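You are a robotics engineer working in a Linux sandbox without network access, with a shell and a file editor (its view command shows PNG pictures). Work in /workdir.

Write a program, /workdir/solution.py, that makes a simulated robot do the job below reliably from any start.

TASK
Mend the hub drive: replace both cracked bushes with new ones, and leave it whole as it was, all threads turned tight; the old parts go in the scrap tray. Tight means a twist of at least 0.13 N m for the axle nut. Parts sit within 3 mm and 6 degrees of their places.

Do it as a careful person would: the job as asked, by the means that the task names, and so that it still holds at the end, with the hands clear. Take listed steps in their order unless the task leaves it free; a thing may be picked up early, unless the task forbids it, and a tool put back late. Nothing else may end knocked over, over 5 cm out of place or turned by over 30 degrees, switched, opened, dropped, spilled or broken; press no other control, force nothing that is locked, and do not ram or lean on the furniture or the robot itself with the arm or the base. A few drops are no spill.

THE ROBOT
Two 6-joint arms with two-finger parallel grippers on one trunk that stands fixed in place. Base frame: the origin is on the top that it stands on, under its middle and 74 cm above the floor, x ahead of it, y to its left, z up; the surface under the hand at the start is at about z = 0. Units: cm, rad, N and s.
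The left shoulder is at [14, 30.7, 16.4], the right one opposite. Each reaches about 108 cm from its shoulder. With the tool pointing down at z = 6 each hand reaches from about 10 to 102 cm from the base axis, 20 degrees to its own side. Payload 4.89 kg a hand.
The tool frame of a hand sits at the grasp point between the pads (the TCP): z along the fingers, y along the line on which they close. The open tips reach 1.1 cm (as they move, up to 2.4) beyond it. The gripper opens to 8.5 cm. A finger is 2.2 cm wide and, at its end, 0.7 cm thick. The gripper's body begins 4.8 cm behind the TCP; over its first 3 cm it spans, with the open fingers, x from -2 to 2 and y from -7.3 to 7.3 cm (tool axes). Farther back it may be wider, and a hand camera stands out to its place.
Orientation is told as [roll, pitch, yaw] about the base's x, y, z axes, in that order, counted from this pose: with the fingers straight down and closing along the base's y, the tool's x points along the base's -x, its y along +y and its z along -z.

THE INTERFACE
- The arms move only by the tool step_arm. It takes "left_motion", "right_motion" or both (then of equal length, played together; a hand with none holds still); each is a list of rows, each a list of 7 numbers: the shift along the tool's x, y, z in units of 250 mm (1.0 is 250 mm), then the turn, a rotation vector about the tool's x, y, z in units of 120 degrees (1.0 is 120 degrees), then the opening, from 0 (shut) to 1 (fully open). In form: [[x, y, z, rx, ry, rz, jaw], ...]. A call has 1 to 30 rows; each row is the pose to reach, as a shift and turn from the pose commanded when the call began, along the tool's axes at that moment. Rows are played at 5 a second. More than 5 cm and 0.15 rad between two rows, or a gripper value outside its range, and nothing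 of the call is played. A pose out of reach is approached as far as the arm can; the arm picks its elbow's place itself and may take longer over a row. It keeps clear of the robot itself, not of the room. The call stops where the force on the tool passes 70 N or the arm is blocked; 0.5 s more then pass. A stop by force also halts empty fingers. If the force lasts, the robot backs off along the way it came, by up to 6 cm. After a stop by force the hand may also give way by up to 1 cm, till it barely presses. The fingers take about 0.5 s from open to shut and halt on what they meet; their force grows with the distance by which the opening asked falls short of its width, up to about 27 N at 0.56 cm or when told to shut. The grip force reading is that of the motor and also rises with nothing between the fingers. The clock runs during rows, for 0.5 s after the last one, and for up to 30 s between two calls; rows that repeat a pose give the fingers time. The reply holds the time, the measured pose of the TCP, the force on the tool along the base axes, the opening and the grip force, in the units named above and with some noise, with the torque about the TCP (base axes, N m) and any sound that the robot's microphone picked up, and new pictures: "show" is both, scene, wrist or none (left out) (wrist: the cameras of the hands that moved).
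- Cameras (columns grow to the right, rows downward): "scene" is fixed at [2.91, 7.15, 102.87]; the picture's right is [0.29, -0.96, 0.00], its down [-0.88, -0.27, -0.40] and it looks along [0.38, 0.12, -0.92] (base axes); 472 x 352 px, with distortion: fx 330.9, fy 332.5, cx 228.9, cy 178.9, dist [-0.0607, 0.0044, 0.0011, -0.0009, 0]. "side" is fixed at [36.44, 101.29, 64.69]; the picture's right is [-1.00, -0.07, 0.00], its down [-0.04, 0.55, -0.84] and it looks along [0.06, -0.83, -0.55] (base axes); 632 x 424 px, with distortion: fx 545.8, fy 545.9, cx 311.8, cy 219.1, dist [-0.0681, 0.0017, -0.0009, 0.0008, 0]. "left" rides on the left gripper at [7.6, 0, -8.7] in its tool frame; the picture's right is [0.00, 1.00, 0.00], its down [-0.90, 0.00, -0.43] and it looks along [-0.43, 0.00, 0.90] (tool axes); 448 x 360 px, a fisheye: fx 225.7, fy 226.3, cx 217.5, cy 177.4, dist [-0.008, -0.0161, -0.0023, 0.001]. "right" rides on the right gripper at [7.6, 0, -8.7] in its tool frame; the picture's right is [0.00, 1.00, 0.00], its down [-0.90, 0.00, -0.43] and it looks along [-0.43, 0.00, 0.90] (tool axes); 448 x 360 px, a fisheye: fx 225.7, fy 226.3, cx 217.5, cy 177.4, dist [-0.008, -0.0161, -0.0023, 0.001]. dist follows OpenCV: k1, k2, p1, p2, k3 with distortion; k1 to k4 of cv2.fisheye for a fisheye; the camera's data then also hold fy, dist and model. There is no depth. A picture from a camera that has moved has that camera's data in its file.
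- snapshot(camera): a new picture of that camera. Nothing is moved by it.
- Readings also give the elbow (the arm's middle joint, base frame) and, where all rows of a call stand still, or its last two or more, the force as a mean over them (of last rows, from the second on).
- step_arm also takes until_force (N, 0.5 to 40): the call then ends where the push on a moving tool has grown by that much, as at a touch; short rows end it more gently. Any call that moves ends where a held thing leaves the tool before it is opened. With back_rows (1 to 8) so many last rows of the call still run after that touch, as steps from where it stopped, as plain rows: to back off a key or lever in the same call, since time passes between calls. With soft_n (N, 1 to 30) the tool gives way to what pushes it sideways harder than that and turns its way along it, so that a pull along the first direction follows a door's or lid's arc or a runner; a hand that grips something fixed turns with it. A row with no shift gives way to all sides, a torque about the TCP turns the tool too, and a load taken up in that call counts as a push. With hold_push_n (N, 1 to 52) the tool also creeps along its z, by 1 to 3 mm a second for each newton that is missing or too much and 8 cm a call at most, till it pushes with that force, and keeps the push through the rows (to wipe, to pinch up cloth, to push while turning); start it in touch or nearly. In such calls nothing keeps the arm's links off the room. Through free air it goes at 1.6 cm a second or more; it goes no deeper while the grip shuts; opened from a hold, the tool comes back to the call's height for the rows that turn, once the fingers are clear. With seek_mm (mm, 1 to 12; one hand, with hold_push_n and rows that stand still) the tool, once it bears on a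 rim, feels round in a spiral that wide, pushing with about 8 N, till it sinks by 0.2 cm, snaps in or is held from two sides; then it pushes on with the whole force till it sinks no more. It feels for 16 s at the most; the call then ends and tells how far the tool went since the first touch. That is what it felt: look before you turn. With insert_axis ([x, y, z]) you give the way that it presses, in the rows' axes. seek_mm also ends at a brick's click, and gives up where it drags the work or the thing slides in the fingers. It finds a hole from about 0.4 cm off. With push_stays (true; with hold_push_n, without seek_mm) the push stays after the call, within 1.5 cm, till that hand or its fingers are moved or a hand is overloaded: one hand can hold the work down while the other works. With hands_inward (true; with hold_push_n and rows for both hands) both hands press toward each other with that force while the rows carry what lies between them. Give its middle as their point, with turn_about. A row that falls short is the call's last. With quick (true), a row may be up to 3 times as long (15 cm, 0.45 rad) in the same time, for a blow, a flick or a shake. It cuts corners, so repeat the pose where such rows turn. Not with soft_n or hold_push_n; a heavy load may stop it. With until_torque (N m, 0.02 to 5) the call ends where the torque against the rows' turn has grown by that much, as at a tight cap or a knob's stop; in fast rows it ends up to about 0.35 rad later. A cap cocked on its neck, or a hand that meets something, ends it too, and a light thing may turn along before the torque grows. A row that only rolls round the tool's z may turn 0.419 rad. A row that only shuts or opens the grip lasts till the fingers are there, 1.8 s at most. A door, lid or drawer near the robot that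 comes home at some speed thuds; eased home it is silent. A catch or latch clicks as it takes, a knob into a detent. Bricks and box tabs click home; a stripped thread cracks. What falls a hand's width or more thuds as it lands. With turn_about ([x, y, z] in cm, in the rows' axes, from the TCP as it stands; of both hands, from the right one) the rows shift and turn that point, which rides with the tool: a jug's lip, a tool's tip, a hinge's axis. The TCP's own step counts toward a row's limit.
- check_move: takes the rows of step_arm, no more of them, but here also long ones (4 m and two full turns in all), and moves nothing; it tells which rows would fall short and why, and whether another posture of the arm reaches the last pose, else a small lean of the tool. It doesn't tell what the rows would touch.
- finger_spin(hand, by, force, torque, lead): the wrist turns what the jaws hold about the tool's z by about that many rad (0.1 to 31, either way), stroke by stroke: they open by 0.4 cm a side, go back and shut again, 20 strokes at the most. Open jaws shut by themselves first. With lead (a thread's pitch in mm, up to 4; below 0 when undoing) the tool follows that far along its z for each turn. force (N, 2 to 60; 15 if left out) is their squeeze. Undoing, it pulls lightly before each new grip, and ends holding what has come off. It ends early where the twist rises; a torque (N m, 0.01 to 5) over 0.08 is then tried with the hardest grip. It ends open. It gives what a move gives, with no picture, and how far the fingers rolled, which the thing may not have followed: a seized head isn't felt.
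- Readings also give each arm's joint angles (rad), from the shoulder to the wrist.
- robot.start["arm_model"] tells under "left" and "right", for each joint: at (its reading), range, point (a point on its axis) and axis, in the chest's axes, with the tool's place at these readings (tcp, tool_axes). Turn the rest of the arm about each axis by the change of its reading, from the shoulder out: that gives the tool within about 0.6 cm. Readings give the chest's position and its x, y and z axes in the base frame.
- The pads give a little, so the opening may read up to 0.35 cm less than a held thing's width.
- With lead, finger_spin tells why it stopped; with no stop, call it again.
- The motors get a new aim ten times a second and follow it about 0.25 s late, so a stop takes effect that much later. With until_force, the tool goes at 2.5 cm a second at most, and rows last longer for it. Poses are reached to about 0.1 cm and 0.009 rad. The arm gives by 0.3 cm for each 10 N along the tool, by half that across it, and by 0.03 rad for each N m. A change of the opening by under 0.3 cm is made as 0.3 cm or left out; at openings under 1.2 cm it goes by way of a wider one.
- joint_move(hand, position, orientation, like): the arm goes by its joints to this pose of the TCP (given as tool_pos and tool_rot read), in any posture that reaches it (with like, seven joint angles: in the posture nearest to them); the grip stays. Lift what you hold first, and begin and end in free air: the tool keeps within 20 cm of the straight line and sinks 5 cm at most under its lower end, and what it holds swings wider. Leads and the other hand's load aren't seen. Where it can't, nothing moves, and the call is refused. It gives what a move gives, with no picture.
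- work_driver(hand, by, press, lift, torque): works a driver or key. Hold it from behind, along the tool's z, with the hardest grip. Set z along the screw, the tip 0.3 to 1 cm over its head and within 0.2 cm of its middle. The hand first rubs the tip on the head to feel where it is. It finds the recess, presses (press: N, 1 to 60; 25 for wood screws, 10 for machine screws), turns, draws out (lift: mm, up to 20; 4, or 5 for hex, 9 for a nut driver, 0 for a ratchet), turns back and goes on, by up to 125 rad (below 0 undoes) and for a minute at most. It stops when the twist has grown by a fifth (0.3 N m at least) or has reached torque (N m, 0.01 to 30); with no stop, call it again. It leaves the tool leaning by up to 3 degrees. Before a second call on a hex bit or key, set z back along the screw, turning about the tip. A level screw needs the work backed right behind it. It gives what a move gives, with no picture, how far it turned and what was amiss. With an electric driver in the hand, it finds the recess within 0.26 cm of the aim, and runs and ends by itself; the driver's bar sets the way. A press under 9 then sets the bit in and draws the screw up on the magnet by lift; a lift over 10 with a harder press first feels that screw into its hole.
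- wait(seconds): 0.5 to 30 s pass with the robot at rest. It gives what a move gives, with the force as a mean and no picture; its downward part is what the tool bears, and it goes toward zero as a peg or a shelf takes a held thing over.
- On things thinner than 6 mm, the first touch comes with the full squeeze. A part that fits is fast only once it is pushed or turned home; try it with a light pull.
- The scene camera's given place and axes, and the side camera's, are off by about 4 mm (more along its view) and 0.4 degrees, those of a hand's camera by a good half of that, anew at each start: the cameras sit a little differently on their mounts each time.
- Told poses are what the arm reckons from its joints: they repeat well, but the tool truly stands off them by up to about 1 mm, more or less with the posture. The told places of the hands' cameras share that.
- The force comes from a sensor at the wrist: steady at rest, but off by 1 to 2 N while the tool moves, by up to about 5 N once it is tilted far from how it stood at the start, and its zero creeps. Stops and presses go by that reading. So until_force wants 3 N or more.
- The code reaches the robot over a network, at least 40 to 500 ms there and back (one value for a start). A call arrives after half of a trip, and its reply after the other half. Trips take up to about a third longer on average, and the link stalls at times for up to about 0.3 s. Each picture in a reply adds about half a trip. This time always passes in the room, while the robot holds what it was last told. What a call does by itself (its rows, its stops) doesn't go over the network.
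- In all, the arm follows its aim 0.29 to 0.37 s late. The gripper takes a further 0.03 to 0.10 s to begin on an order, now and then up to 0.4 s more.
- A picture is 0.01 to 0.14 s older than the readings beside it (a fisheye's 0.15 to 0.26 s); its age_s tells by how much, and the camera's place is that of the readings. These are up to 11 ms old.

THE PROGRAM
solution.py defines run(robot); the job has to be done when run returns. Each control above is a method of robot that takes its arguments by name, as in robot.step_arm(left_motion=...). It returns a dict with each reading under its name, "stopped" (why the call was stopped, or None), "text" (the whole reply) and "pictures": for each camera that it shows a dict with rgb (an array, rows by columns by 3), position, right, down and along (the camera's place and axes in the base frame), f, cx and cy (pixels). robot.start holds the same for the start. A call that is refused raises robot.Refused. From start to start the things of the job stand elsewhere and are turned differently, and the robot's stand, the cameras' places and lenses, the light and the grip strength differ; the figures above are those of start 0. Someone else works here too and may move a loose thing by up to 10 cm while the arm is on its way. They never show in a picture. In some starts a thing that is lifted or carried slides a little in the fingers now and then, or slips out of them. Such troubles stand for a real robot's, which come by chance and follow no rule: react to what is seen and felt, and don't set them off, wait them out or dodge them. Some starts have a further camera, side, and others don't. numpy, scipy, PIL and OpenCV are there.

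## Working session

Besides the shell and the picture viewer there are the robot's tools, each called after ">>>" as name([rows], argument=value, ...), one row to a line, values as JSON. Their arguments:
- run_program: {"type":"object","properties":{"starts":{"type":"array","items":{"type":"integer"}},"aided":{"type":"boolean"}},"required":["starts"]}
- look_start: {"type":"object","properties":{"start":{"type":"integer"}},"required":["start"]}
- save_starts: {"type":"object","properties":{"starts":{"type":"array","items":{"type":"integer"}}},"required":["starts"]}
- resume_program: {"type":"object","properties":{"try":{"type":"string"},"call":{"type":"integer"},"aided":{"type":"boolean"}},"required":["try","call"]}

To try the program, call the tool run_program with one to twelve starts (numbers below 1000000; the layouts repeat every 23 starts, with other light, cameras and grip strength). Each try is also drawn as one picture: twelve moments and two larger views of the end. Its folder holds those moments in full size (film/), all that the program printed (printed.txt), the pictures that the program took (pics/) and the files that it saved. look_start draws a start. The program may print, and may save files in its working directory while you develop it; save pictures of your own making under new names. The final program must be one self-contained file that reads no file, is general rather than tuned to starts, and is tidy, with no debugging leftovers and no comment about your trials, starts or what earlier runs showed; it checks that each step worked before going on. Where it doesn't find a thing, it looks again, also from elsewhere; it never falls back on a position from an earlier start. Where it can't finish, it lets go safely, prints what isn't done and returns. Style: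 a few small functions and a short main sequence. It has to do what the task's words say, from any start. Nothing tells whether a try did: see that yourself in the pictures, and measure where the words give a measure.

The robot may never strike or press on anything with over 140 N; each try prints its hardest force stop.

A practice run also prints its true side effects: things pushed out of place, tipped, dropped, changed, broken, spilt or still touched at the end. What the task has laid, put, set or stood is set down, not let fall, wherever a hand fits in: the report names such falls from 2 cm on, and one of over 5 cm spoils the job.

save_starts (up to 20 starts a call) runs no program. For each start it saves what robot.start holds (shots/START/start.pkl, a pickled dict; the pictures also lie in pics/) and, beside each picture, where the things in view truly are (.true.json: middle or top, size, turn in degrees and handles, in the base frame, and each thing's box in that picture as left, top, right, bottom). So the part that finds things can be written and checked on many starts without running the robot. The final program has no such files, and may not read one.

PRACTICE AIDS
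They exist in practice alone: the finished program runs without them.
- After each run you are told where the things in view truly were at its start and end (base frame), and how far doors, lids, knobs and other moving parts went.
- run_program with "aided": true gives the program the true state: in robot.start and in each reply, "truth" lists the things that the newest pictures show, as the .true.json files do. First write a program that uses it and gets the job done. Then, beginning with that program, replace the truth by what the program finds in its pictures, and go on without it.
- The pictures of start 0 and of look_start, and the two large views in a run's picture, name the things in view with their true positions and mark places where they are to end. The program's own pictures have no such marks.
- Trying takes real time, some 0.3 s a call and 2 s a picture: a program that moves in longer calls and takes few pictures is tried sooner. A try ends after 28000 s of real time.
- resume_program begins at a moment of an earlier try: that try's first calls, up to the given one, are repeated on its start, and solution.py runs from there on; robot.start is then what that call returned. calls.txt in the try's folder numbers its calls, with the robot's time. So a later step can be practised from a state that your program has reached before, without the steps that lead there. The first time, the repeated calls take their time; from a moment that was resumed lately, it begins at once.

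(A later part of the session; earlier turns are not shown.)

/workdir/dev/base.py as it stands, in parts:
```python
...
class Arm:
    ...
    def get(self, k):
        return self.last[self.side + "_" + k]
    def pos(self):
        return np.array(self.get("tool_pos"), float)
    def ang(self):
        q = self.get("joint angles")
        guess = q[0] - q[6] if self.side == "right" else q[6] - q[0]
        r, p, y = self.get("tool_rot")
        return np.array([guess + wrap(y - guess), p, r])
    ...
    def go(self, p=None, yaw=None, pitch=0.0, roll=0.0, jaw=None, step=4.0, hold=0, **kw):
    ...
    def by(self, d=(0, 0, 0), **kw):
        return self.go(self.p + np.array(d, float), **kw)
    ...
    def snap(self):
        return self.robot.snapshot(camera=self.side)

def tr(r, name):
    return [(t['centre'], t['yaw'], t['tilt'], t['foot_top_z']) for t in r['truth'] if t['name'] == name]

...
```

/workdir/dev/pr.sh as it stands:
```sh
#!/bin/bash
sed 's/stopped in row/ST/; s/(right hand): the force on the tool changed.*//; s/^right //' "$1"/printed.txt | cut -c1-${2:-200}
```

```bash
cd /workdir; dev/pr.sh runs/016_start0 260 | grep -v '^left'; tail -2 runs/016_start0/calls.txt
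```

```text
651 [31.51, 7.98, 15.85] [-0.002, 0.003, 0.0] F [-3.4, -1.3, 2.7] T [-0.11, 0.1, 0.03] gap 1.88 26.0  
653 [31.52, 7.98, 15.82] [-0.004, 0.0, -1.6] F [-3.2, -1.8, 3.7] T [-0.06, 0.07, 0.04] gap 1.88 26.5  
[([31.5, 8.0, 13.9], 178.0, 0, [13.3, 14.6])]
655 [31.51, 7.98, 15.81] [-0.004, 0.002, -1.602] F [0.26, 0.27, 0.63] T [-0.05, 0.07, 0.02] gap 2.92 0.0  
658 [31.6, 8.0, 15.69] [0.002, -0.002, -2.649] F [0.2, 0.4, -0.5] T [-0.06, 0.05, 0.04] gap 2.92 0.1  
660 [31.59, 8.02, 15.7] [0.0, 0.0, -2.649] F [0.06, 0.81, 0.02] T [0.03, 0.08, 0.03] gap 1.88 26.7  
663 [31.51, 8.07, 15.6] [-0.003, 0.004, -1.608] F [-2.4, 1.4, -0.1] T [0.08, 0.07, 0.03] gap 1.88 26.7  
[([31.5, 8.0, 13.8], -122.0, 0, [13.2, 14.5])]
664 [31.6, 8.02, 15.66] [0.0, -0.004, -1.601] F [-0.04, 0.43, -0.78] T [-0.04, 0.07, 0.03] gap 2.92 0.0  
668 [31.58, 8.02, 15.54] [0.0, 0.0, -2.651] F [-0.6, 0.1, 0.2] T [-0.01, -0.07, 0.03] gap 2.92 0.0  
669 [31.58, 8.02, 15.55] [0.0, 0.0, -2.651] F [-0.56, -0.04, 0.42] T [0.0, -0.12, 0.04] gap 1.88 27.2  
672 [31.51, 8.08, 15.46] [-0.003, 0.003, -1.602] F [-2.8, 3.5, 0.6] T [-0.19, 0.0, 0.04] gap 1.88 26.7  
[([31.5, 8.0, 13.7], -62.0, 0, [13.1, 14.4])]
674 [31.54, 8.0, 15.54] [-0.002, 0.004, -1.604] F [0.0, 1.45, -0.36] T [-0.16, 0.03, 0.01] gap 2.92 0.0  
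677 [31.54, 8.0, 15.5] [0.0, 0.0, -2.648] F [0.1, -0.6, -0.1] T [0.09, 0.03, 0.02] gap 2.92 0.1  
679 [31.54, 8.0, 15.51] [0.0, 0.0, -2.648] F [-0.26, -0.28, 0.15] T [0.06, 0.01, 0.02] gap 1.93 26.4  
682 [31.53, 8.02, 15.39] [-0.004, 0.004, -1.605] F [-2.8, -1.7, 0.8] T [0.14, 0.06, 0.04] gap 1.93 26.4  
[([31.5, 8.0, 13.6], -3.0, 0, [13.0, 14.3])]
684 [31.6, 8.06, 15.49] [-0.004, 0.003, -1.601] F [-0.02, -0.63, -0.2] T [0.05, 0.08, 0.02] gap 2.92 0.1  
687 [31.6, 8.03, 15.38] [0.0, -0.003, -2.651] F [0.6, 0.6, -0.2] T [-0.09, 0.09, 0.03] gap 2.92 0.1  
688 [31.6, 8.04, 15.39] [0.0, -0.003, -2.651] F [0.94, 0.74, -0.12] T [-0.07, 0.16, 0.03] gap 1.93 26.5  
693 [31.52, 8.08, 15.27] [-0.003, 0.005, -1.606] F [-2.6, 1.9, 0.1] T [-0.02, -0.03, 0.03] gap 1.93 27.4  
[([31.5, 8.0, 13.5], 58.0, 0, [12.8, 14.2])]
694 [31.55, 8.04, 15.37] [0.0, 0.0, -1.604] F [-0.57, 0.66, -0.77] T [-0.05, 0.0, 0.01] gap 2.92 0.0  
697 [31.57, 8.03, 15.25] [0.0, 0.0, -2.645] F [0.8, 0.1, 0.2] T [-0.01, 0.13, 0.02] gap 2.92 0.0  
698 [31.58, 8.02, 15.26] [0.0, 0.0, -2.645] F [1.15, -0.37, 0.21] T [-0.01, 0.14, 0.03] gap 1.93 26.5  
702 [31.51, 8.07, 15.18] [-0.005, 0.003, -1.604] F [-1.2, 1.6, 0.5] T [0.02, 0.19, 0.02] gap 1.93 25.9  
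[([31.5, 8.0, 13.4], 118.0, 0, [12.7, 14.0])]
703 [31.52, 7.99, 15.27] [0.005, -0.002, -1.606] F [0.37, -0.39, -0.17] T [0.14, 0.09, 0.0] gap 2.92 0.0  
707 [31.55, 8.0, 15.2] [-0.002, -0.002, -2.649] F [0.8, -0.3, -0.5] T [0.05, 0.13, 0.02] gap 2.92 0.0  
708 [31.55, 8.01, 15.2] [-0.002, -0.002, -2.649] F [0.76, -0.27, -0.38] T [0.07, 0.14, 0.01] gap 1.93 26.8  
716 [31.51, 8.06, 15.1] [-0.005, 0.002, -1.602] F [-2.7, 1.8, 0.1] T [0.03, 0.08, 0.03] gap 1.93 27.0  
[([31.5, 8.0, 13.3], 178.0, 0, [12.6, 13.9])]
717 [31.63, 7.99, 15.2] [0.005, -0.002, -1.604] F [-0.35, 0.75, -0.38] T [-0.1, 0.05, 0.02] gap 2.92 0.1  
720 [31.54, 8.03, 15.08] [-0.002, -0.002, -2.646] F [1.0, 0.1, -0.5] T [-0.02, 0.17, 0.02] gap 2.92 0.1  
721 [31.54, 8.04, 15.1] [-0.003, -0.002, -2.646] F [0.72, 0.43, 0.13] T [0.02, 0.17, 0.02] gap 1.93 26.7  
729 [31.49, 8.03, 15.02] [-0.003, 0.002, -0.972] F [0.8, -0.3, 0.2] T [0.02, 0.19, -0.08] gap 1.88 27.1 ST 28 (right hand): the torque grew by the amount asked; the commanded pose is now the measured one 
[([31.5, 8.0, 13.2], -86.0, 0, [12.6, 13.9])]
time_s: 729.3
right_tool_pos: [31.49, 8.03, 15.02]
right_tool_rot: [-0.003, 0.002, -0.972]
right_wrist_force: [0.8, -0.3, 0.2]
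right_ft_torque: [0.02, 0.19, -0.08]
right_finger_gap: 1.88
right_grip_force: 27.1
right_joint angles: [0.857, 0.237, 0.0, 1.824, 2.058, 1.567, 1.831]
right_elbow: [12.0, -34.0, 57.71]
joints allow a turn about the tool's z of: [1.222, -4.887]
chest position: [-0.0, 0.0, 16.38]
chest axes: [[1.0, 0.0, 0.0], [0.0, 1.0, 0.0], [0.0, 0.0, 1.0]]
ST 28 (right hand): the torque grew by the amount asked; the commanded pose is now the measured one
731 [31.49, 8.02, 15.02] [-0.004, 0.001, -0.991] F [0.77, -0.62, 0.33] T [0.03, 0.1, 0.13] gap 1.88 26.5  
732 [31.49, 8.02, 15.02] [-0.003, 0.004, -1.023] F [0.68, -0.61, -0.31] T [0.12, 0.08, 0.15] gap 1.88 26.5  
734 [31.49, 8.02, 15.01] [-0.004, 0.004, -1.049] F [1.33, 0.18, 0.49] T [-0.08, 0.19, 0.16] gap 1.88 27.2  
735 [31.49, 8.02, 15.01] [-0.004, 0.004, -1.082] F [1.15, -0.29, 0.65] T [0.03, 0.14, 0.21] gap 1.88 27.1  
736 [31.49, 8.02, 15.01] [-0.003, 0.003, -1.114] F [1.05, -0.57, 0.23] T [0.14, 0.07, 0.21] gap 1.88 26.9  
738 [31.49, 8.02, 15.01] [-0.003, 0.003, -1.142] F [0.66, -0.06, 0.05] T [0.0, 0.0, 0.3] gap 1.93 26.7  
739 [31.49, 8.02, 15.01] [-0.004, 0.003, -1.169] F [0.99, -0.26, -0.01] T [-0.03, 0.06, 0.29] gap 1.93 27.3  
740 [31.49, 8.02, 15.01] [-0.003, 0.003, -1.199] F [1.22, -0.46, 0.15] T [0.06, 0.02, 0.32] gap 1.93 26.5  
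742 [31.49, 8.02, 15.01] [-0.003, 0.003, -1.229] F [0.97, 0.27, 0.07] T [-0.15, -0.02, 0.29] gap 1.93 26.7  
743 [31.49, 8.03, 15.01] [-0.004, 0.003, -1.257] F [0.75, -0.06, 0.67] T [0.04, 0.29, 0.24] gap 1.93 27.0  
745 [31.5, 8.03, 15.01] [-0.005, 0.0, -1.288] F [1.04, 0.34, 0.68] T [0.03, 0.35, 0.27] gap 1.93 26.6  
746 [31.5, 8.03, 15.01] [-0.005, 0.0, -1.314] F [1.1, -0.22, 0.36] T [0.03, 0.1, 0.43] gap 1.93 26.9  
[([31.5, 8.0, 13.2], -103.0, 0, [12.5, 13.8])]
359 746.0 s step_arm
360 746.2 s snapshot
```

```bash
cd /workdir; grep -il "sound\|heard\|thud" runs/*/printed.txt runs/*/calls.txt; cat dev/base.py > solution.py; cat >> solution.py <<'EOF'

def run(robot):
    import pickle
    R = Arm(robot, 'right'); L = Arm(robot, 'left'); R.quiet = L.quiet = True
    out = []
    def shot(A, tag):
        s = A.snap()
        out.append(dict(tag=tag, side=A.side, pic=s['pictures'][A.side], pos=A.pos(), ang=A.ang(), truth=s.get('truth')))
        if A.last['stopped']: print(tag, A.last['stopped'])
        if np.linalg.norm(A.pos() - A.p) > 0.2: print(tag, 'short', A.pos(), A.p)
        return s
    L.go([*L.p[:2], 42]); L.go([42, 42, 42], 0, hold=1); shot(L, 'park')
    R.go([*R.p[:2], 42])
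    for y in (-16, 10):
        R.go([37, y, 38], 0, 0.2, hold=2); s = shot(R, 'survey')
    hub = np.array(tr(s, 'chain sprocket')[0][0][:2])
    R.go([*(hub + (2, 0)), 27], 0, hold=2); shot(R, 'hub')
    for yaw in (-1.57, 0, 1.57, 3.14):
        R.go([*(hub + 3.5 * np.array([math.cos(yaw), math.sin(yaw)])), 17], yaw, hold=2); shot(R, 'cal')
    b = sorted((t[0][:2] for t in tr(s, 'new bush') if t[0][2] < 2), key=lambda c: -np.hypot(*(c - hub)))[0]
    R.go([*R.p[:2], 22], 2.4); R.go([*b, 22], 1.57, jaw=0.5, hold=2); shot(R, 'bush')
    if np.hypot(*(b - hub)) > 17 and b[0] < 38 and b[0] > 14:
        R.go([*b, 5], 1.57, hold=2); shot(R, 'bush')
        R.go([*b, 3.2], 1.57, hold=2); shot(R, 'bush')
        R.by(jaw=0, hold=1); shot(R, 'held')
        R.by([0, 0, 10], hold=2); shot(R, 'held')
    pickle.dump(out, open('shots.pkl', 'wb'))
EOF
```

```text
(no output)
```

>>> run_program(starts=[0,1,2,5,6,8,9,13,14,17,18,21], aided=true)

```text
start 0: the program ran to its end; ended at 31 s after 21 calls; force stops 0; side effects: none; picture: runs/017_start0/film.png
truly, at the start (base frame, cm): new bush middle [30.5, 18.4, 1.2], turned -96.0 degrees; new bush middle [18.3, 2.8, 1.2], turned -157.0 degrees; chain sprocket middle [31.5, 8.0, 9.5], turned -90.0 degrees; axle spacer middle [31.5, 8.0, 11.9], turned -90.0 degrees; axle nut middle [31.5, 8.0, 13.2], turned -90.0 degrees; scrap top [30.7, 29.4, 0.4], turned -103.0 degrees; leaflet middle [58.8, 9.2, 13.3], turned -87.0 degrees
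truly, at the end (base frame, cm): new bush middle [30.5, 18.4, 1.2], turned -96.0 degrees; new bush middle [18.3, 2.8, 1.2], turned -157.0 degrees; chain sprocket middle [31.5, 8.0, 9.5], turned -90.0 degrees; axle spacer middle [31.5, 8.0, 11.9], turned -90.0 degrees; axle nut middle [31.5, 8.0, 13.2], turned -90.0 degrees; scrap top [30.7, 29.4, 0.4], turned -103.0 degrees; scrap tray middle [30.7, 29.4, 1.8], turned -103.0 degrees; leaflet middle [58.8, 9.2, 13.3], turned -87.0 degrees

start 1: the program ran to its end; ended at 39 s after 29 calls; force stops 0; side effects: rh bush0 is still touched; picture: runs/017_start1/film.png
truly, at the start (base frame, cm): new bush middle [22.4, -8.3, 1.2], turned 107.0 degrees; new bush middle [36.6, 3.0, 1.2], turned -161.0 degrees; chain sprocket middle [31.5, 18.0, 9.5], turned -90.0 degrees; axle spacer middle [31.5, 18.0, 11.9], turned -90.0 degrees; axle nut middle [31.5, 18.0, 13.2], turned -90.0 degrees; scrap top [11.1, 13.9, 0.4], turned -47.0 degrees; leaflet middle [56.8, 9.2, 13.3], turned -102.0 degrees; scrap tray middle [11.1, 13.9, 1.8], turned -47.0 degrees
truly, at the end (base frame, cm): new bush middle [22.4, -8.3, 11.2], turned 105.0 degrees; new bush middle [36.6, 3.0, 1.2], turned -161.0 degrees; chain sprocket middle [31.5, 18.0, 9.5], turned -90.0 degrees; axle spacer middle [31.5, 18.0, 11.9], turned -90.0 degrees; axle nut middle [31.5, 18.0, 13.2], turned -90.0 degrees; scrap top [11.1, 13.9, 0.4], turned -47.0 degrees; blue lead middle [28.6, -29.0, 0.3]; scrap tray middle [11.1, 13.9, 1.8], turned -47.0 degrees; blue plug middle [39.4, -26.6, 0.7], turned -90.0 degrees; blue plug middle [39.4, -31.4, 0.7], turned -90.0 degrees; green plug middle [39.5, -37.0, 0.6], turned -90.0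 degrees; leaflet middle [56.8, 9.2, 13.3], turned -102.0 degrees

start 2: the program ran to its end; ended at 32 s after 21 calls; force stops 0; side effects: none; picture: runs/017_start2/film.png
truly, at the start (base frame, cm): new bush middle [36.7, -6.8, 1.2], turned -92.0 degrees; new bush middle [18.0, 5.1, 1.2], turned -32.0 degrees; chain sprocket middle [31.5, 8.0, 9.5], turned -90.0 degrees; axle spacer middle [31.5, 8.0, 11.9], turned -90.0 degrees; axle nut middle [31.5, 8.0, 13.2], turned -90.0 degrees; scrap top [25.0, 24.6, 0.4], turned -121.0 degrees; leaflet middle [55.0, 5.8, 13.3], turned -76.0 degrees
truly, at the end (base frame, cm): new bush middle [36.7, -6.8, 1.2], turned -92.0 degrees; new bush middle [18.0, 5.1, 1.2], turned -32.0 degrees; chain sprocket middle [31.5, 8.0, 9.5], turned -90.0 degrees; axle spacer middle [31.5, 8.0, 11.9], turned -90.0 degrees; axle nut middle [31.5, 8.0, 13.2], turned -90.0 degrees; scrap top [25.0, 24.6, 0.4], turned -121.0 degrees; leaflet middle [55.0, 5.8, 13.3], turned -76.0 degrees; blue plug middle [39.4, -36.6, 0.7], turned -90.0 degrees; scrap tray middle [25.0, 24.6, 1.8], turned -121.0 degrees; blue lead middle [28.6, -39.0, 0.3]; blue plug middle [39.4, -41.4, 0.7], turned -90.0 degrees

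start 5: the program ran to its end; ended at 33 s after 21 calls; force stops 0; side effects: none; picture: runs/017_start5/film.png
truly, at the start (base frame, cm): new bush middle [21.1, -4.6, 1.2], turned 109.0 degrees; new bush middle [33.8, -10.0, 1.2], turned 11.0 degrees; chain sprocket middle [31.5, 3.0, 9.5], turned -90.0 degrees; axle spacer middle [31.5, 3.0, 11.9], turned -90.0 degrees; axle nut middle [31.5, 3.0, 13.2], turned -90.0 degrees; scrap top [17.2, 9.6, 0.4], turned -96.0 degrees; leaflet middle [51.8, 15.4, 13.3], turned -89.0 degrees
truly, at the end (base frame, cm): new bush middle [21.1, -4.6, 1.2], turned 109.0 degrees; new bush middle [33.8, -10.0, 1.2], turned 11.0 degrees; chain sprocket middle [31.5, 3.0, 9.5], turned -90.0 degrees; axle spacer middle [31.5, 3.0, 11.9], turned -90.0 degrees; axle nut middle [31.5, 3.0, 13.2], turned -90.0 degrees; scrap top [17.2, 9.6, 0.4], turned -96.0 degrees; scrap tray middle [17.2, 9.6, 1.8], turned -96.0 degrees; leaflet middle [51.8, 15.4, 13.3], turned -89.0 degrees; blue plug middle [39.4, -41.6, 0.7], turned -90.0 degrees; blue lead middle [28.6, -44.0, 0.3]; blue plug middle [39.4, -46.4, 0.7], turned -90.0 degrees

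start 6: the program ran to its end; ended at 49 s after 29 calls; force stops 0; side effects: rh bush0 is still touched; picture: runs/017_start6/film.png
truly, at the start (base frame, cm): new bush middle [22.6, -19.5, 1.2], turned -106.0 degrees; new bush middle [45.3, 3.1, 1.2], turned -101.0 degrees; chain sprocket middle [31.5, 8.0, 9.5], turned -90.0 degrees; axle spacer middle [31.5, 8.0, 11.9], turned -90.0 degrees; axle nut middle [31.5, 8.0, 13.2], turned -90.0 degrees; scrap top [32.8, 22.9, 0.4], turned -102.0 degrees; leaflet middle [59.6, 12.5, 13.3], turned -93.0 degrees; blue plug middle [39.4, -36.6, 0.7], turned -90.0 degrees
truly, at the end (base frame, cm): new bush middle [22.6, -19.6, 11.2], turned -105.0 degrees; new bush middle [45.3, 3.1, 1.2], turned -101.0 degrees; chain sprocket middle [31.5, 8.0, 9.5], turned -90.0 degrees; axle spacer middle [31.5, 8.0, 11.9], turned -90.0 degrees; axle nut middle [31.5, 8.0, 13.2], turned -90.0 degrees; scrap top [32.8, 22.9, 0.4], turned -102.0 degrees; blue lead middle [28.6, -39.0, 0.3]; blue plug middle [39.4, -36.6, 0.7], turned -90.0 degrees; blue plug middle [39.4, -41.4, 0.7], turned -90.0 degrees; green plug middle [39.5, -47.0, 0.6], turned -90.0 degrees

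start 8: the program ran to its end; ended at 42 s after 29 calls; force stops 0; side effects: rh bush1 is still touched; picture: runs/017_start8/film.png
truly, at the start (base frame, cm): new bush middle [22.4, -13.1, 1.2], turned -93.0 degrees; new bush middle [18.4, -21.3, 1.2], turned -115.0 degrees; chain sprocket middle [31.5, 3.0, 9.5], turned -90.0 degrees; axle spacer middle [31.5, 3.0, 11.9], turned -90.0 degrees; axle nut middle [31.5, 3.0, 13.2], turned -90.0 degrees; scrap top [28.5, 23.5, 0.4], turned -71.0 degrees; leaflet middle [53.9, 15.4, 13.3], turned -90.0 degrees; scrap tray middle [28.5, 23.5, 1.8], turned -71.0 degrees
truly, at the end (base frame, cm): new bush middle [22.4, -13.1, 1.2], turned -93.0 degrees; new bush middle [18.3, -21.4, 11.2], turned -115.0 degrees; chain sprocket middle [31.5, 3.0, 9.5], turned -90.0 degrees; axle spacer middle [31.5, 3.0, 11.9], turned -90.0 degrees; axle nut middle [31.5, 3.0, 13.2], turned -90.0 degrees; scrap top [28.5, 23.5, 0.4], turned -71.0 degrees; blue lead middle [28.6, -44.0, 0.3]; blue plug middle [39.4, -41.6, 0.7], turned -90.0 degrees; blue plug middle [39.4, -46.4, 0.7], turned -90.0 degrees; green plug middle [39.5, -52.0, 0.6], turned -90.0 degrees; leaflet middle [53.9, 15.4, 13.3], turned -90.0 degrees
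bush short [ 18.4  -21.25   3.76] [ 18.4 -21.3   3.2]
held short [ 18.39 -21.25   3.77] [ 18.4 -21.3   3.2]
held short [ 18.33 -21.33  13.71] [ 18.4 -21.3  13.2]

start 9: the program ran to its end; ended at 47 s after 29 calls; force stops 0; side effects: rh bush0 is still touched; picture: runs/017_start9/film.png
truly, at the start (base frame, cm): new bush middle [20.2, -14.3, 1.2], turned 7.0 degrees; new bush middle [17.4, 4.9, 1.2], turned 108.0 degrees; chain sprocket middle [31.5, 8.0, 9.5], turned -90.0 degrees; axle spacer middle [31.5, 8.0, 11.9], turned -90.0 degrees; axle nut middle [31.5, 8.0, 13.2], turned -90.0 degrees; scrap top [17.3, 16.6, 0.4], turned 148.0 degrees; leaflet middle [55.9, 17.6, 13.3], turned -89.0 degrees; blue plug middle [39.4, -36.6, 0.7], turned -90.0 degrees
truly, at the end (base frame, cm): new bush middle [20.1, -14.3, 11.2], turned 7.0 degrees; new bush middle [17.4, 4.9, 1.2], turned 108.0 degrees; chain sprocket middle [31.5, 8.0, 9.5], turned -90.0 degrees; axle spacer middle [31.5, 8.0, 11.9], turned -90.0 degrees; axle nut middle [31.5, 8.0, 13.2], turned -90.0 degrees; scrap top [17.3, 16.6, 0.4], turned 148.0 degrees; blue lead middle [28.6, -39.0, 0.3]; blue plug middle [39.4, -36.6, 0.7], turned -90.0 degrees; scrap tray middle [17.3, 16.6, 1.8], turned 148.0 degrees; blue plug middle [39.4, -41.4, 0.7], turned -90.0 degrees; green plug middle [39.5, -47.0, 0.6], turned -90.0 degrees; leaflet middle [55.9, 17.6, 13.3], turned -89.0 degrees

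start 13: the program ran to its end; ended at 40 s after 21 calls; force stops 0; side effects: none; picture: runs/017_start13/film.png
truly, at the start (base frame, cm): new bush middle [38.4, -11.0, 1.2], turned -103.0 degrees; new bush middle [40.7, 6.0, 1.2], turned -102.0 degrees; chain sprocket middle [31.5, 3.0, 9.5], turned -90.0 degrees; axle spacer middle [31.5, 3.0, 11.9], turned -90.0 degrees; axle nut middle [31.5, 3.0, 13.2], turned -90.0 degrees; scrap top [26.2, 21.4, 0.4], turned -121.0 degrees; leaflet middle [55.0, -7.3, 13.3], turned -95.0 degrees
truly, at the end (base frame, cm): new bush middle [38.4, -11.0, 1.2], turned -103.0 degrees; new bush middle [40.7, 6.0, 1.2], turned -102.0 degrees; chain sprocket middle [31.5, 3.0, 9.5], turned -90.0 degrees; axle spacer middle [31.5, 3.0, 11.9], turned -90.0 degrees; axle nut middle [31.5, 3.0, 13.2], turned -90.0 degrees; scrap top [26.2, 21.4, 0.4], turned -121.0 degrees; leaflet middle [55.0, -7.3, 13.3], turned -95.0 degrees; blue plug middle [39.4, -41.6, 0.7], turned -90.0 degrees; scrap tray middle [26.2, 21.4, 1.8], turned -121.0 degrees; blue lead middle [28.6, -44.0, 0.3]; blue plug middle [39.4, -46.4, 0.7], turned -90.0 degrees

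start 14: the program ran to its end; ended at 40 s after 21 calls; force stops 0; side effects: none; picture: runs/017_start14/film.png
truly, at the start (base frame, cm): new bush middle [2.4, -7.7, 1.2], turned 20.0 degrees; new bush middle [30.9, -17.3, 1.2], turned 154.0 degrees; chain sprocket middle [31.5, 8.0, 9.5], turned -90.0 degrees; axle spacer middle [31.5, 8.0, 11.9], turned -90.0 degrees; axle nut middle [31.5, 8.0, 13.2], turned -90.0 degrees; scrap top [27.8, 29.8, 0.4], turned -60.0 degrees; leaflet middle [58.1, 21.6, 13.3], turned -82.0 degrees
truly, at the end (base frame, cm): new bush middle [2.4, -7.7, 1.2], turned 20.0 degrees; new bush middle [30.9, -17.3, 1.2], turned 154.0 degrees; new bush middle [29.0, 10.5, 7.9], turned -90.0 degrees; chain sprocket middle [31.5, 8.0, 9.5], turned -90.0 degrees; axle spacer middle [31.5, 8.0, 11.9], turned -90.0 degrees; axle nut middle [31.5, 8.0, 13.2], turned -90.0 degrees; cracked bush middle [34.0, 5.5, 7.9], turned -90.0 degrees; scrap top [27.8, 29.8, 0.4], turned -60.0 degrees; leaflet middle [58.1, 21.6, 13.3], turned -82.0 degrees

start 17: the program ran to its end; ended at 37 s after 29 calls; force stops 0; side effects: none; picture: runs/017_start17/film.png
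truly, at the start (base frame, cm): new bush middle [20.3, -26.7, 1.2], turned -86.0 degrees; new bush middle [23.2, -15.3, 1.2], turned -29.0 degrees; chain sprocket middle [31.5, 3.0, 9.5], turned -90.0 degrees; axle spacer middle [31.5, 3.0, 11.9], turned -90.0 degrees; axle nut middle [31.5, 3.0, 13.2], turned -90.0 degrees; scrap top [16.1, -4.1, 0.4], turned 101.0 degrees; leaflet middle [58.6, 16.7, 13.3], turned -94.0 degrees
truly, at the end (base frame, cm): new bush middle [20.3, -26.7, 1.2], turned -86.0 degrees; new bush middle [23.2, -15.3, 1.2], turned -29.0 degrees; chain sprocket middle [31.5, 3.0, 9.5], turned -90.0 degrees; axle spacer middle [31.5, 3.0, 11.9], turned -90.0 degrees; axle nut middle [31.5, 3.0, 13.2], turned -90.0 degrees; scrap top [16.1, -4.1, 0.4], turned 101.0 degrees; blue lead middle [28.6, -44.0, 0.3]; scrap tray middle [16.1, -4.1, 1.8], turned 101.0 degrees; blue plug middle [39.4, -41.6, 0.7], turned -90.0 degrees; blue plug middle [39.4, -46.4, 0.7], turned -90.0 degrees; green plug middle [39.5, -52.0, 0.6], turned -90.0 degrees
bush short [ 20.27 -26.7    6.6 ] [ 20.3 -26.7   5. ]
bush short [ 20.27 -26.7    6.59] [ 20.3 -26.7   3.2]
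held short [ 20.27 -26.7    6.58] [ 20.3 -26.7   3.2]
held short [ 20.26 -26.68  16.53] [ 20.3 -26.7  13.2]

start 18: the program ran to its end; ended at 33 s after 21 calls; force stops 0; side effects: none; picture: runs/017_start18/film.png
truly, at the start (base frame, cm): new bush middle [20.9, -11.7, 1.2], turned 105.0 degrees; new bush middle [39.2, -16.3, 1.2], turned 161.0 degrees; chain sprocket middle [31.5, 13.0, 9.5], turned -90.0 degrees; axle spacer middle [31.5, 13.0, 11.9], turned -90.0 degrees; axle nut middle [31.5, 13.0, 13.2], turned -90.0 degrees; scrap top [18.6, 15.8, 0.4], turned -77.0 degrees; leaflet middle [60.1, 6.7, 13.3], turned -101.0 degrees
truly, at the end (base frame, cm): new bush middle [20.9, -11.7, 1.2], turned 105.0 degrees; new bush middle [39.2, -16.3, 1.2], turned 161.0 degrees; chain sprocket middle [31.5, 13.0, 9.5], turned -90.0 degrees; axle spacer middle [31.5, 13.0, 11.9], turned -90.0 degrees; axle nut middle [31.5, 13.0, 13.2], turned -90.0 degrees; scrap top [18.6, 15.8, 0.4], turned -77.0 degrees; blue plug middle [39.4, -31.6, 0.7], turned -90.0 degrees; blue plug middle [39.4, -36.4, 0.7], turned -90.0 degrees; blue lead middle [28.6, -34.0, 0.3]; green plug middle [39.5, -42.0, 0.6], turned -90.0 degrees; leaflet middle [60.1, 6.7, 13.3], turned -101.0 degrees; scrap tray middle [18.6, 15.8, 1.8], turned -77.0 degrees

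start 21: the program ran to its end; ended at 39 s after 29 calls; force stops 0; side effects: rh bush1 is still touched; picture: runs/017_start21/film.png
truly, at the start (base frame, cm): new bush middle [21.4, 0.3, 1.2], turned -91.0 degrees; new bush middle [32.9, -16.3, 1.2], turned -97.0 degrees; chain sprocket middle [31.5, 3.0, 9.5], turned -90.0 degrees; axle spacer middle [31.5, 3.0, 11.9], turned -90.0 degrees; axle nut middle [31.5, 3.0, 13.2], turned -90.0 degrees; scrap top [30.7, 22.5, 0.4], turned -90.0 degrees; leaflet middle [58.3, 13.6, 13.3], turned -108.0 degrees; scrap tray middle [30.7, 22.5, 1.8], turned -90.0 degrees
truly, at the end (base frame, cm): new bush middle [21.4, 0.3, 1.2], turned -91.0 degrees; new bush middle [32.9, -16.3, 11.2], turned -97.0 degrees; chain sprocket middle [31.5, 3.0, 9.5], turned -90.0 degrees; axle spacer middle [31.5, 3.0, 11.9], turned -90.0 degrees; axle nut middle [31.5, 3.0, 13.2], turned -90.0 degrees; scrap top [30.7, 22.5, 0.4], turned -90.0 degrees; blue plug middle [39.4, -41.6, 0.7], turned -90.0 degrees; blue lead middle [28.6, -44.0, 0.3]; blue plug middle [39.4, -46.4, 0.7], turned -90.0 degrees; green plug middle [39.5, -52.0, 0.6], turned -90.0 degrees; leaflet middle [58.3, 13.6, 13.3], turned -108.0 degrees; scrap tray middle [30.7, 22.5, 1.8], turned -90.0 degrees
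```

```bash
cd /workdir; ls runs | tail -12; ls runs/017_start0; cat runs/017_*/printed.txt
```

```text
017_start0
017_start1
017_start13
017_start14
017_start17
017_start18
017_start2
017_start21
017_start5
017_start6
017_start8
017_start9
calls.txt
film
film.png
pics
printed.txt
shots.pkl
solution.py
bush short [ 20.27 -26.7    6.6 ] [ 20.3 -26.7   5. ]
bush short [ 20.27 -26.7    6.59] [ 20.3 -26.7   3.2]
held short [ 20.27 -26.7    6.58] [ 20.3 -26.7   3.2]
held short [ 20.26 -26.68  16.53] [ 20.3 -26.7  13.2]
bush short [ 18.4  -21.25   3.76] [ 18.4 -21.3   3.2]
held short [ 18.39 -21.25   3.77] [ 18.4 -21.3   3.2]
held short [ 18.33 -21.33  13.71] [ 18.4 -21.3  13.2]
```

```bash
cd /workdir && ls && ls dev runs && cat dev/base.py && cat solution.py
```

```text
dev
m1.png
m2.png
pics
runs
shots
solution.py
start0
dev:
base.py
exp14.py
mont.py
pr.sh

runs:
003_start0
004_start0
005_start0
006_start0
007_start0
008_start0
009_start0
010_start0
011_start0
012_start0
013_start0
013_start1
014_start0
015_start0
016_start0
017_start0
017_start1
017_start13
017_start14
017_start17
017_start18
017_start2
017_start21
017_start5
017_start6
017_start8
017_start9
import math
import numpy as np
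import cv2
from scipy.spatial.transform import Rotation as Rot

DOWN = np.diag([-1.0, 1.0, -1.0])

def frame(yaw=0.0, pitch=0.0, roll=0.0):
    return Rot.from_euler("xyz", [roll, pitch, yaw]).as_matrix() @ DOWN

def wrap(a):
    return (a + math.pi) % (2 * math.pi) - math.pi

class Arm:
    def __init__(self, robot, side):
        self.robot, self.side = robot, side
        self.last = robot.start
        self.jaw = min(1.0, robot.start[side + "_finger_gap"] / 8.5) if robot.start[side + "_grip_force"] < 5 else 0.0
        self.quiet = False
        self.sync()
    def get(self, k):
        return self.last[self.side + "_" + k]
    def pos(self):
        return np.array(self.get("tool_pos"), float)
    def ang(self):
        q = self.get("joint angles")
        guess = q[0] - q[6] if self.side == "right" else q[6] - q[0]
        r, p, y = self.get("tool_rot")
        return np.array([guess + wrap(y - guess), p, r])
    def sync(self):
        self.p, self.a = self.pos(), self.ang()
    def log(self):
        if not self.quiet:
            print(self.side, round(self.last['time_s']), self.get('tool_pos'), self.get('tool_rot'), 'F', self.last.get(self.side+'_mean force') or self.get('wrist_force'), 'T', self.get('ft_torque'), 'gap', self.get('finger_gap'), self.get('grip_force'), (self.last['stopped'] or '')[:150], self.last.get('sound', ''))
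    def go(self, p=None, yaw=None, pitch=0.0, roll=0.0, jaw=None, step=4.0, hold=0, **kw):
        p0, a0 = self.p, self.a
        p = p0 if p is None else np.array(p, float)
        a = a0 if yaw is None else np.array([yaw, pitch, roll])
        self.jaw = self.jaw if jaw is None else jaw
        n = max(1, math.ceil(np.linalg.norm(p - p0) / step - 1e-6), math.ceil(np.linalg.norm(a - a0) / 0.14))
        if n + hold > 30 or abs(a - a0)[0] > 3:
            self.go((p0 + p) / 2, *((a0 + a) / 2), jaw, step, **kw)
            if self.last['stopped']: return self.last
            return self.go(p, *a, jaw, step, hold, **kw)
        R0 = frame(*a0)
        rows = [list(R0.T @ (p - p0) * s / 25) + list(Rot.from_matrix(R0.T @ frame(*(a0 + s * (a - a0)))).as_rotvec() / math.radians(120)) + [self.jaw] for s in np.arange(1, n + 1) / n]
        rows += [rows[-1]] * hold
        self.last = self.robot.step_arm(**{self.side + "_motion": [[float(v) for v in r] for r in rows]}, **kw)
        self.p, self.a = p, a
        if self.last['stopped'] or 'hold_push_n' in kw:
            d = p - p0
            if np.linalg.norm(d) > 1e-6 and 'hold_push_n' not in kw:
                s = (self.pos() - p0) @ d / (d @ d)
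                self.p, self.a = p0 + s * d, a0 + s * (a - a0)
            else:
                self.sync()
        self.log()
        return self.last
    def by(self, d=(0, 0, 0), **kw):
        return self.go(self.p + np.array(d, float), **kw)
    def fine(self, p, yaw, tol=0.02, n=4):
        p = np.array(p, float)
        self.go(p, yaw)
        for k in range(n):
            e = p - self.pos()
            if np.linalg.norm(e[:2]) < tol: break
            self.go(self.p + 0.5 * e)
    def snap(self):
        return self.robot.snapshot(camera=self.side)

def tr(r, name):
    return [(t['centre'], t['yaw'], t['tilt'], t['foot_top_z']) for t in r['truth'] if t['name'] == name]

def brief(r, side='right'):
    return ' | '.join(l for l in r['text'].split('\n') if not l.startswith(('left' if side == 'right' else 'right', 'chest', side + '_elbow')))
import math
import numpy as np
import cv2
from scipy.spatial.transform import Rotation as Rot

DOWN = np.diag([-1.0, 1.0, -1.0])

def frame(yaw=0.0, pitch=0.0, roll=0.0):
    return Rot.from_euler("xyz", [roll, pitch, yaw]).as_matrix() @ DOWN

def wrap(a):
    return (a + math.pi) % (2 * math.pi) - math.pi

class Arm:
    def __init__(self, robot, side):
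        self.robot, self.side = robot, side
        self.last = robot.start
        self.jaw = min(1.0, robot.start[side + "_finger_gap"] / 8.5) if robot.start[side + "_grip_force"] < 5 else 0.0
        self.quiet = False
        self.sync()
    def get(self, k):
        return self.last[self.side + "_" + k]
    def pos(self):
        return np.array(self.get("tool_pos"), float)
    def ang(self):
        q = self.get("joint angles")
        guess = q[0] - q[6] if self.side == "right" else q[6] - q[0]
        r, p, y = self.get("tool_rot")
        return np.array([guess + wrap(y - guess), p, r])
    def sync(self):
        self.p, self.a = self.pos(), self.ang()
    def log(self):
        if not self.quiet:
            print(self.side, round(self.last['time_s']), self.get('tool_pos'), self.get('tool_rot'), 'F', self.last.get(self.side+'_mean force') or self.get('wrist_force'), 'T', self.get('ft_torque'), 'gap', self.get('finger_gap'), self.get('grip_force'), (self.last['stopped'] or '')[:150], self.last.get('sound', ''))
    def go(self, p=None, yaw=None, pitch=0.0, roll=0.0, jaw=None, step=4.0, hold=0, **kw):
        p0, a0 = self.p, self.a
        p = p0 if p is None else np.array(p, float)
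        a = a0 if yaw is None else np.array([yaw, pitch, roll])
        self.jaw = self.jaw if jaw is None else jaw
        n = max(1, math.ceil(np.linalg.norm(p - p0) / step - 1e-6), math.ceil(np.linalg.norm(a - a0) / 0.14))
        if n + hold > 30 or abs(a - a0)[0] > 3:
            self.go((p0 + p) / 2, *((a0 + a) / 2), jaw, step, **kw)
            if self.last['stopped']: return self.last
            return self.go(p, *a, jaw, step, hold, **kw)
        R0 = frame(*a0)
        rows = [list(R0.T @ (p - p0) * s / 25) + list(Rot.from_matrix(R0.T @ frame(*(a0 + s * (a - a0)))).as_rotvec() / math.radians(120)) + [self.jaw] for s in np.arange(1, n + 1) / n]
        rows += [rows[-1]] * hold
        self.last = self.robot.step_arm(**{self.side + "_motion": [[float(v) for v in r] for r in rows]}, **kw)
        self.p, self.a = p, a
        if self.last['stopped'] or 'hold_push_n' in kw:
            d = p - p0
            if np.linalg.norm(d) > 1e-6 and 'hold_push_n' not in kw:
                s = (self.pos() - p0) @ d / (d @ d)
                self.p, self.a = p0 + s * d, a0 + s * (a - a0)
            else:
                self.sync()
        self.log()
        return self.last
    def by(self, d=(0, 0, 0), **kw):
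        return self.go(self.p + np.array(d, float), **kw)
    def fine(self, p, yaw, tol=0.02, n=4):
        p = np.array(p, float)
        self.go(p, yaw)
        for k in range(n):
            e = p - self.pos()
            if np.linalg.norm(e[:2]) < tol: break
            self.go(self.p + 0.5 * e)
    def snap(self):
        return self.robot.snapshot(camera=self.side)

def tr(r, name):
    return [(t['centre'], t['yaw'], t['tilt'], t['foot_top_z']) for t in r['truth'] if t['name'] == name]

def brief(r, side='right'):
    return ' | '.join(l for l in r['text'].split('\n') if not l.startswith(('left' if side == 'right' else 'right', 'chest', side + '_elbow')))

def run(robot):
    import pickle
    R = Arm(robot, 'right'); L = Arm(robot, 'left'); R.quiet = L.quiet = True
    out = []
    def shot(A, tag):
        s = A.snap()
        out.append(dict(tag=tag, side=A.side, pic=s['pictures'][A.side], pos=A.pos(), ang=A.ang(), truth=s.get('truth')))
        if A.last['stopped']: print(tag, A.last['stopped'])
        if np.linalg.norm(A.pos() - A.p) > 0.2: print(tag, 'short', A.pos(), A.p)
        return s
    L.go([*L.p[:2], 42]); L.go([42, 42, 42], 0, hold=1); shot(L, 'park')
    R.go([*R.p[:2], 42])
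    for y in (-16, 10):
        R.go([37, y, 38], 0, 0.2, hold=2); s = shot(R, 'survey')
    hub = np.array(tr(s, 'chain sprocket')[0][0][:2])
    R.go([*(hub + (2, 0)), 27], 0, hold=2); shot(R, 'hub')
    for yaw in (-1.57, 0, 1.57, 3.14):
        R.go([*(hub + 3.5 * np.array([math.cos(yaw), math.sin(yaw)])), 17], yaw, hold=2); shot(R, 'cal')
    b = sorted((t[0][:2] for t in tr(s, 'new bush') if t[0][2] < 2), key=lambda c: -np.hypot(*(c - hub)))[0]
    R.go([*R.p[:2], 22], 2.4); R.go([*b, 22], 1.57, jaw=0.5, hold=2); shot(R, 'bush')
    if np.hypot(*(b - hub)) > 17 and b[0] < 38 and b[0] > 14:
        R.go([*b, 5], 1.57, hold=2); shot(R, 'bush')
        R.go([*b, 3.2], 1.57, hold=2); shot(R, 'bush')
        R.by(jaw=0, hold=1); shot(R, 'held')
        R.by([0, 0, 10], hold=2); shot(R, 'held')
    pickle.dump(out, open('shots.pkl', 'wb'))
```

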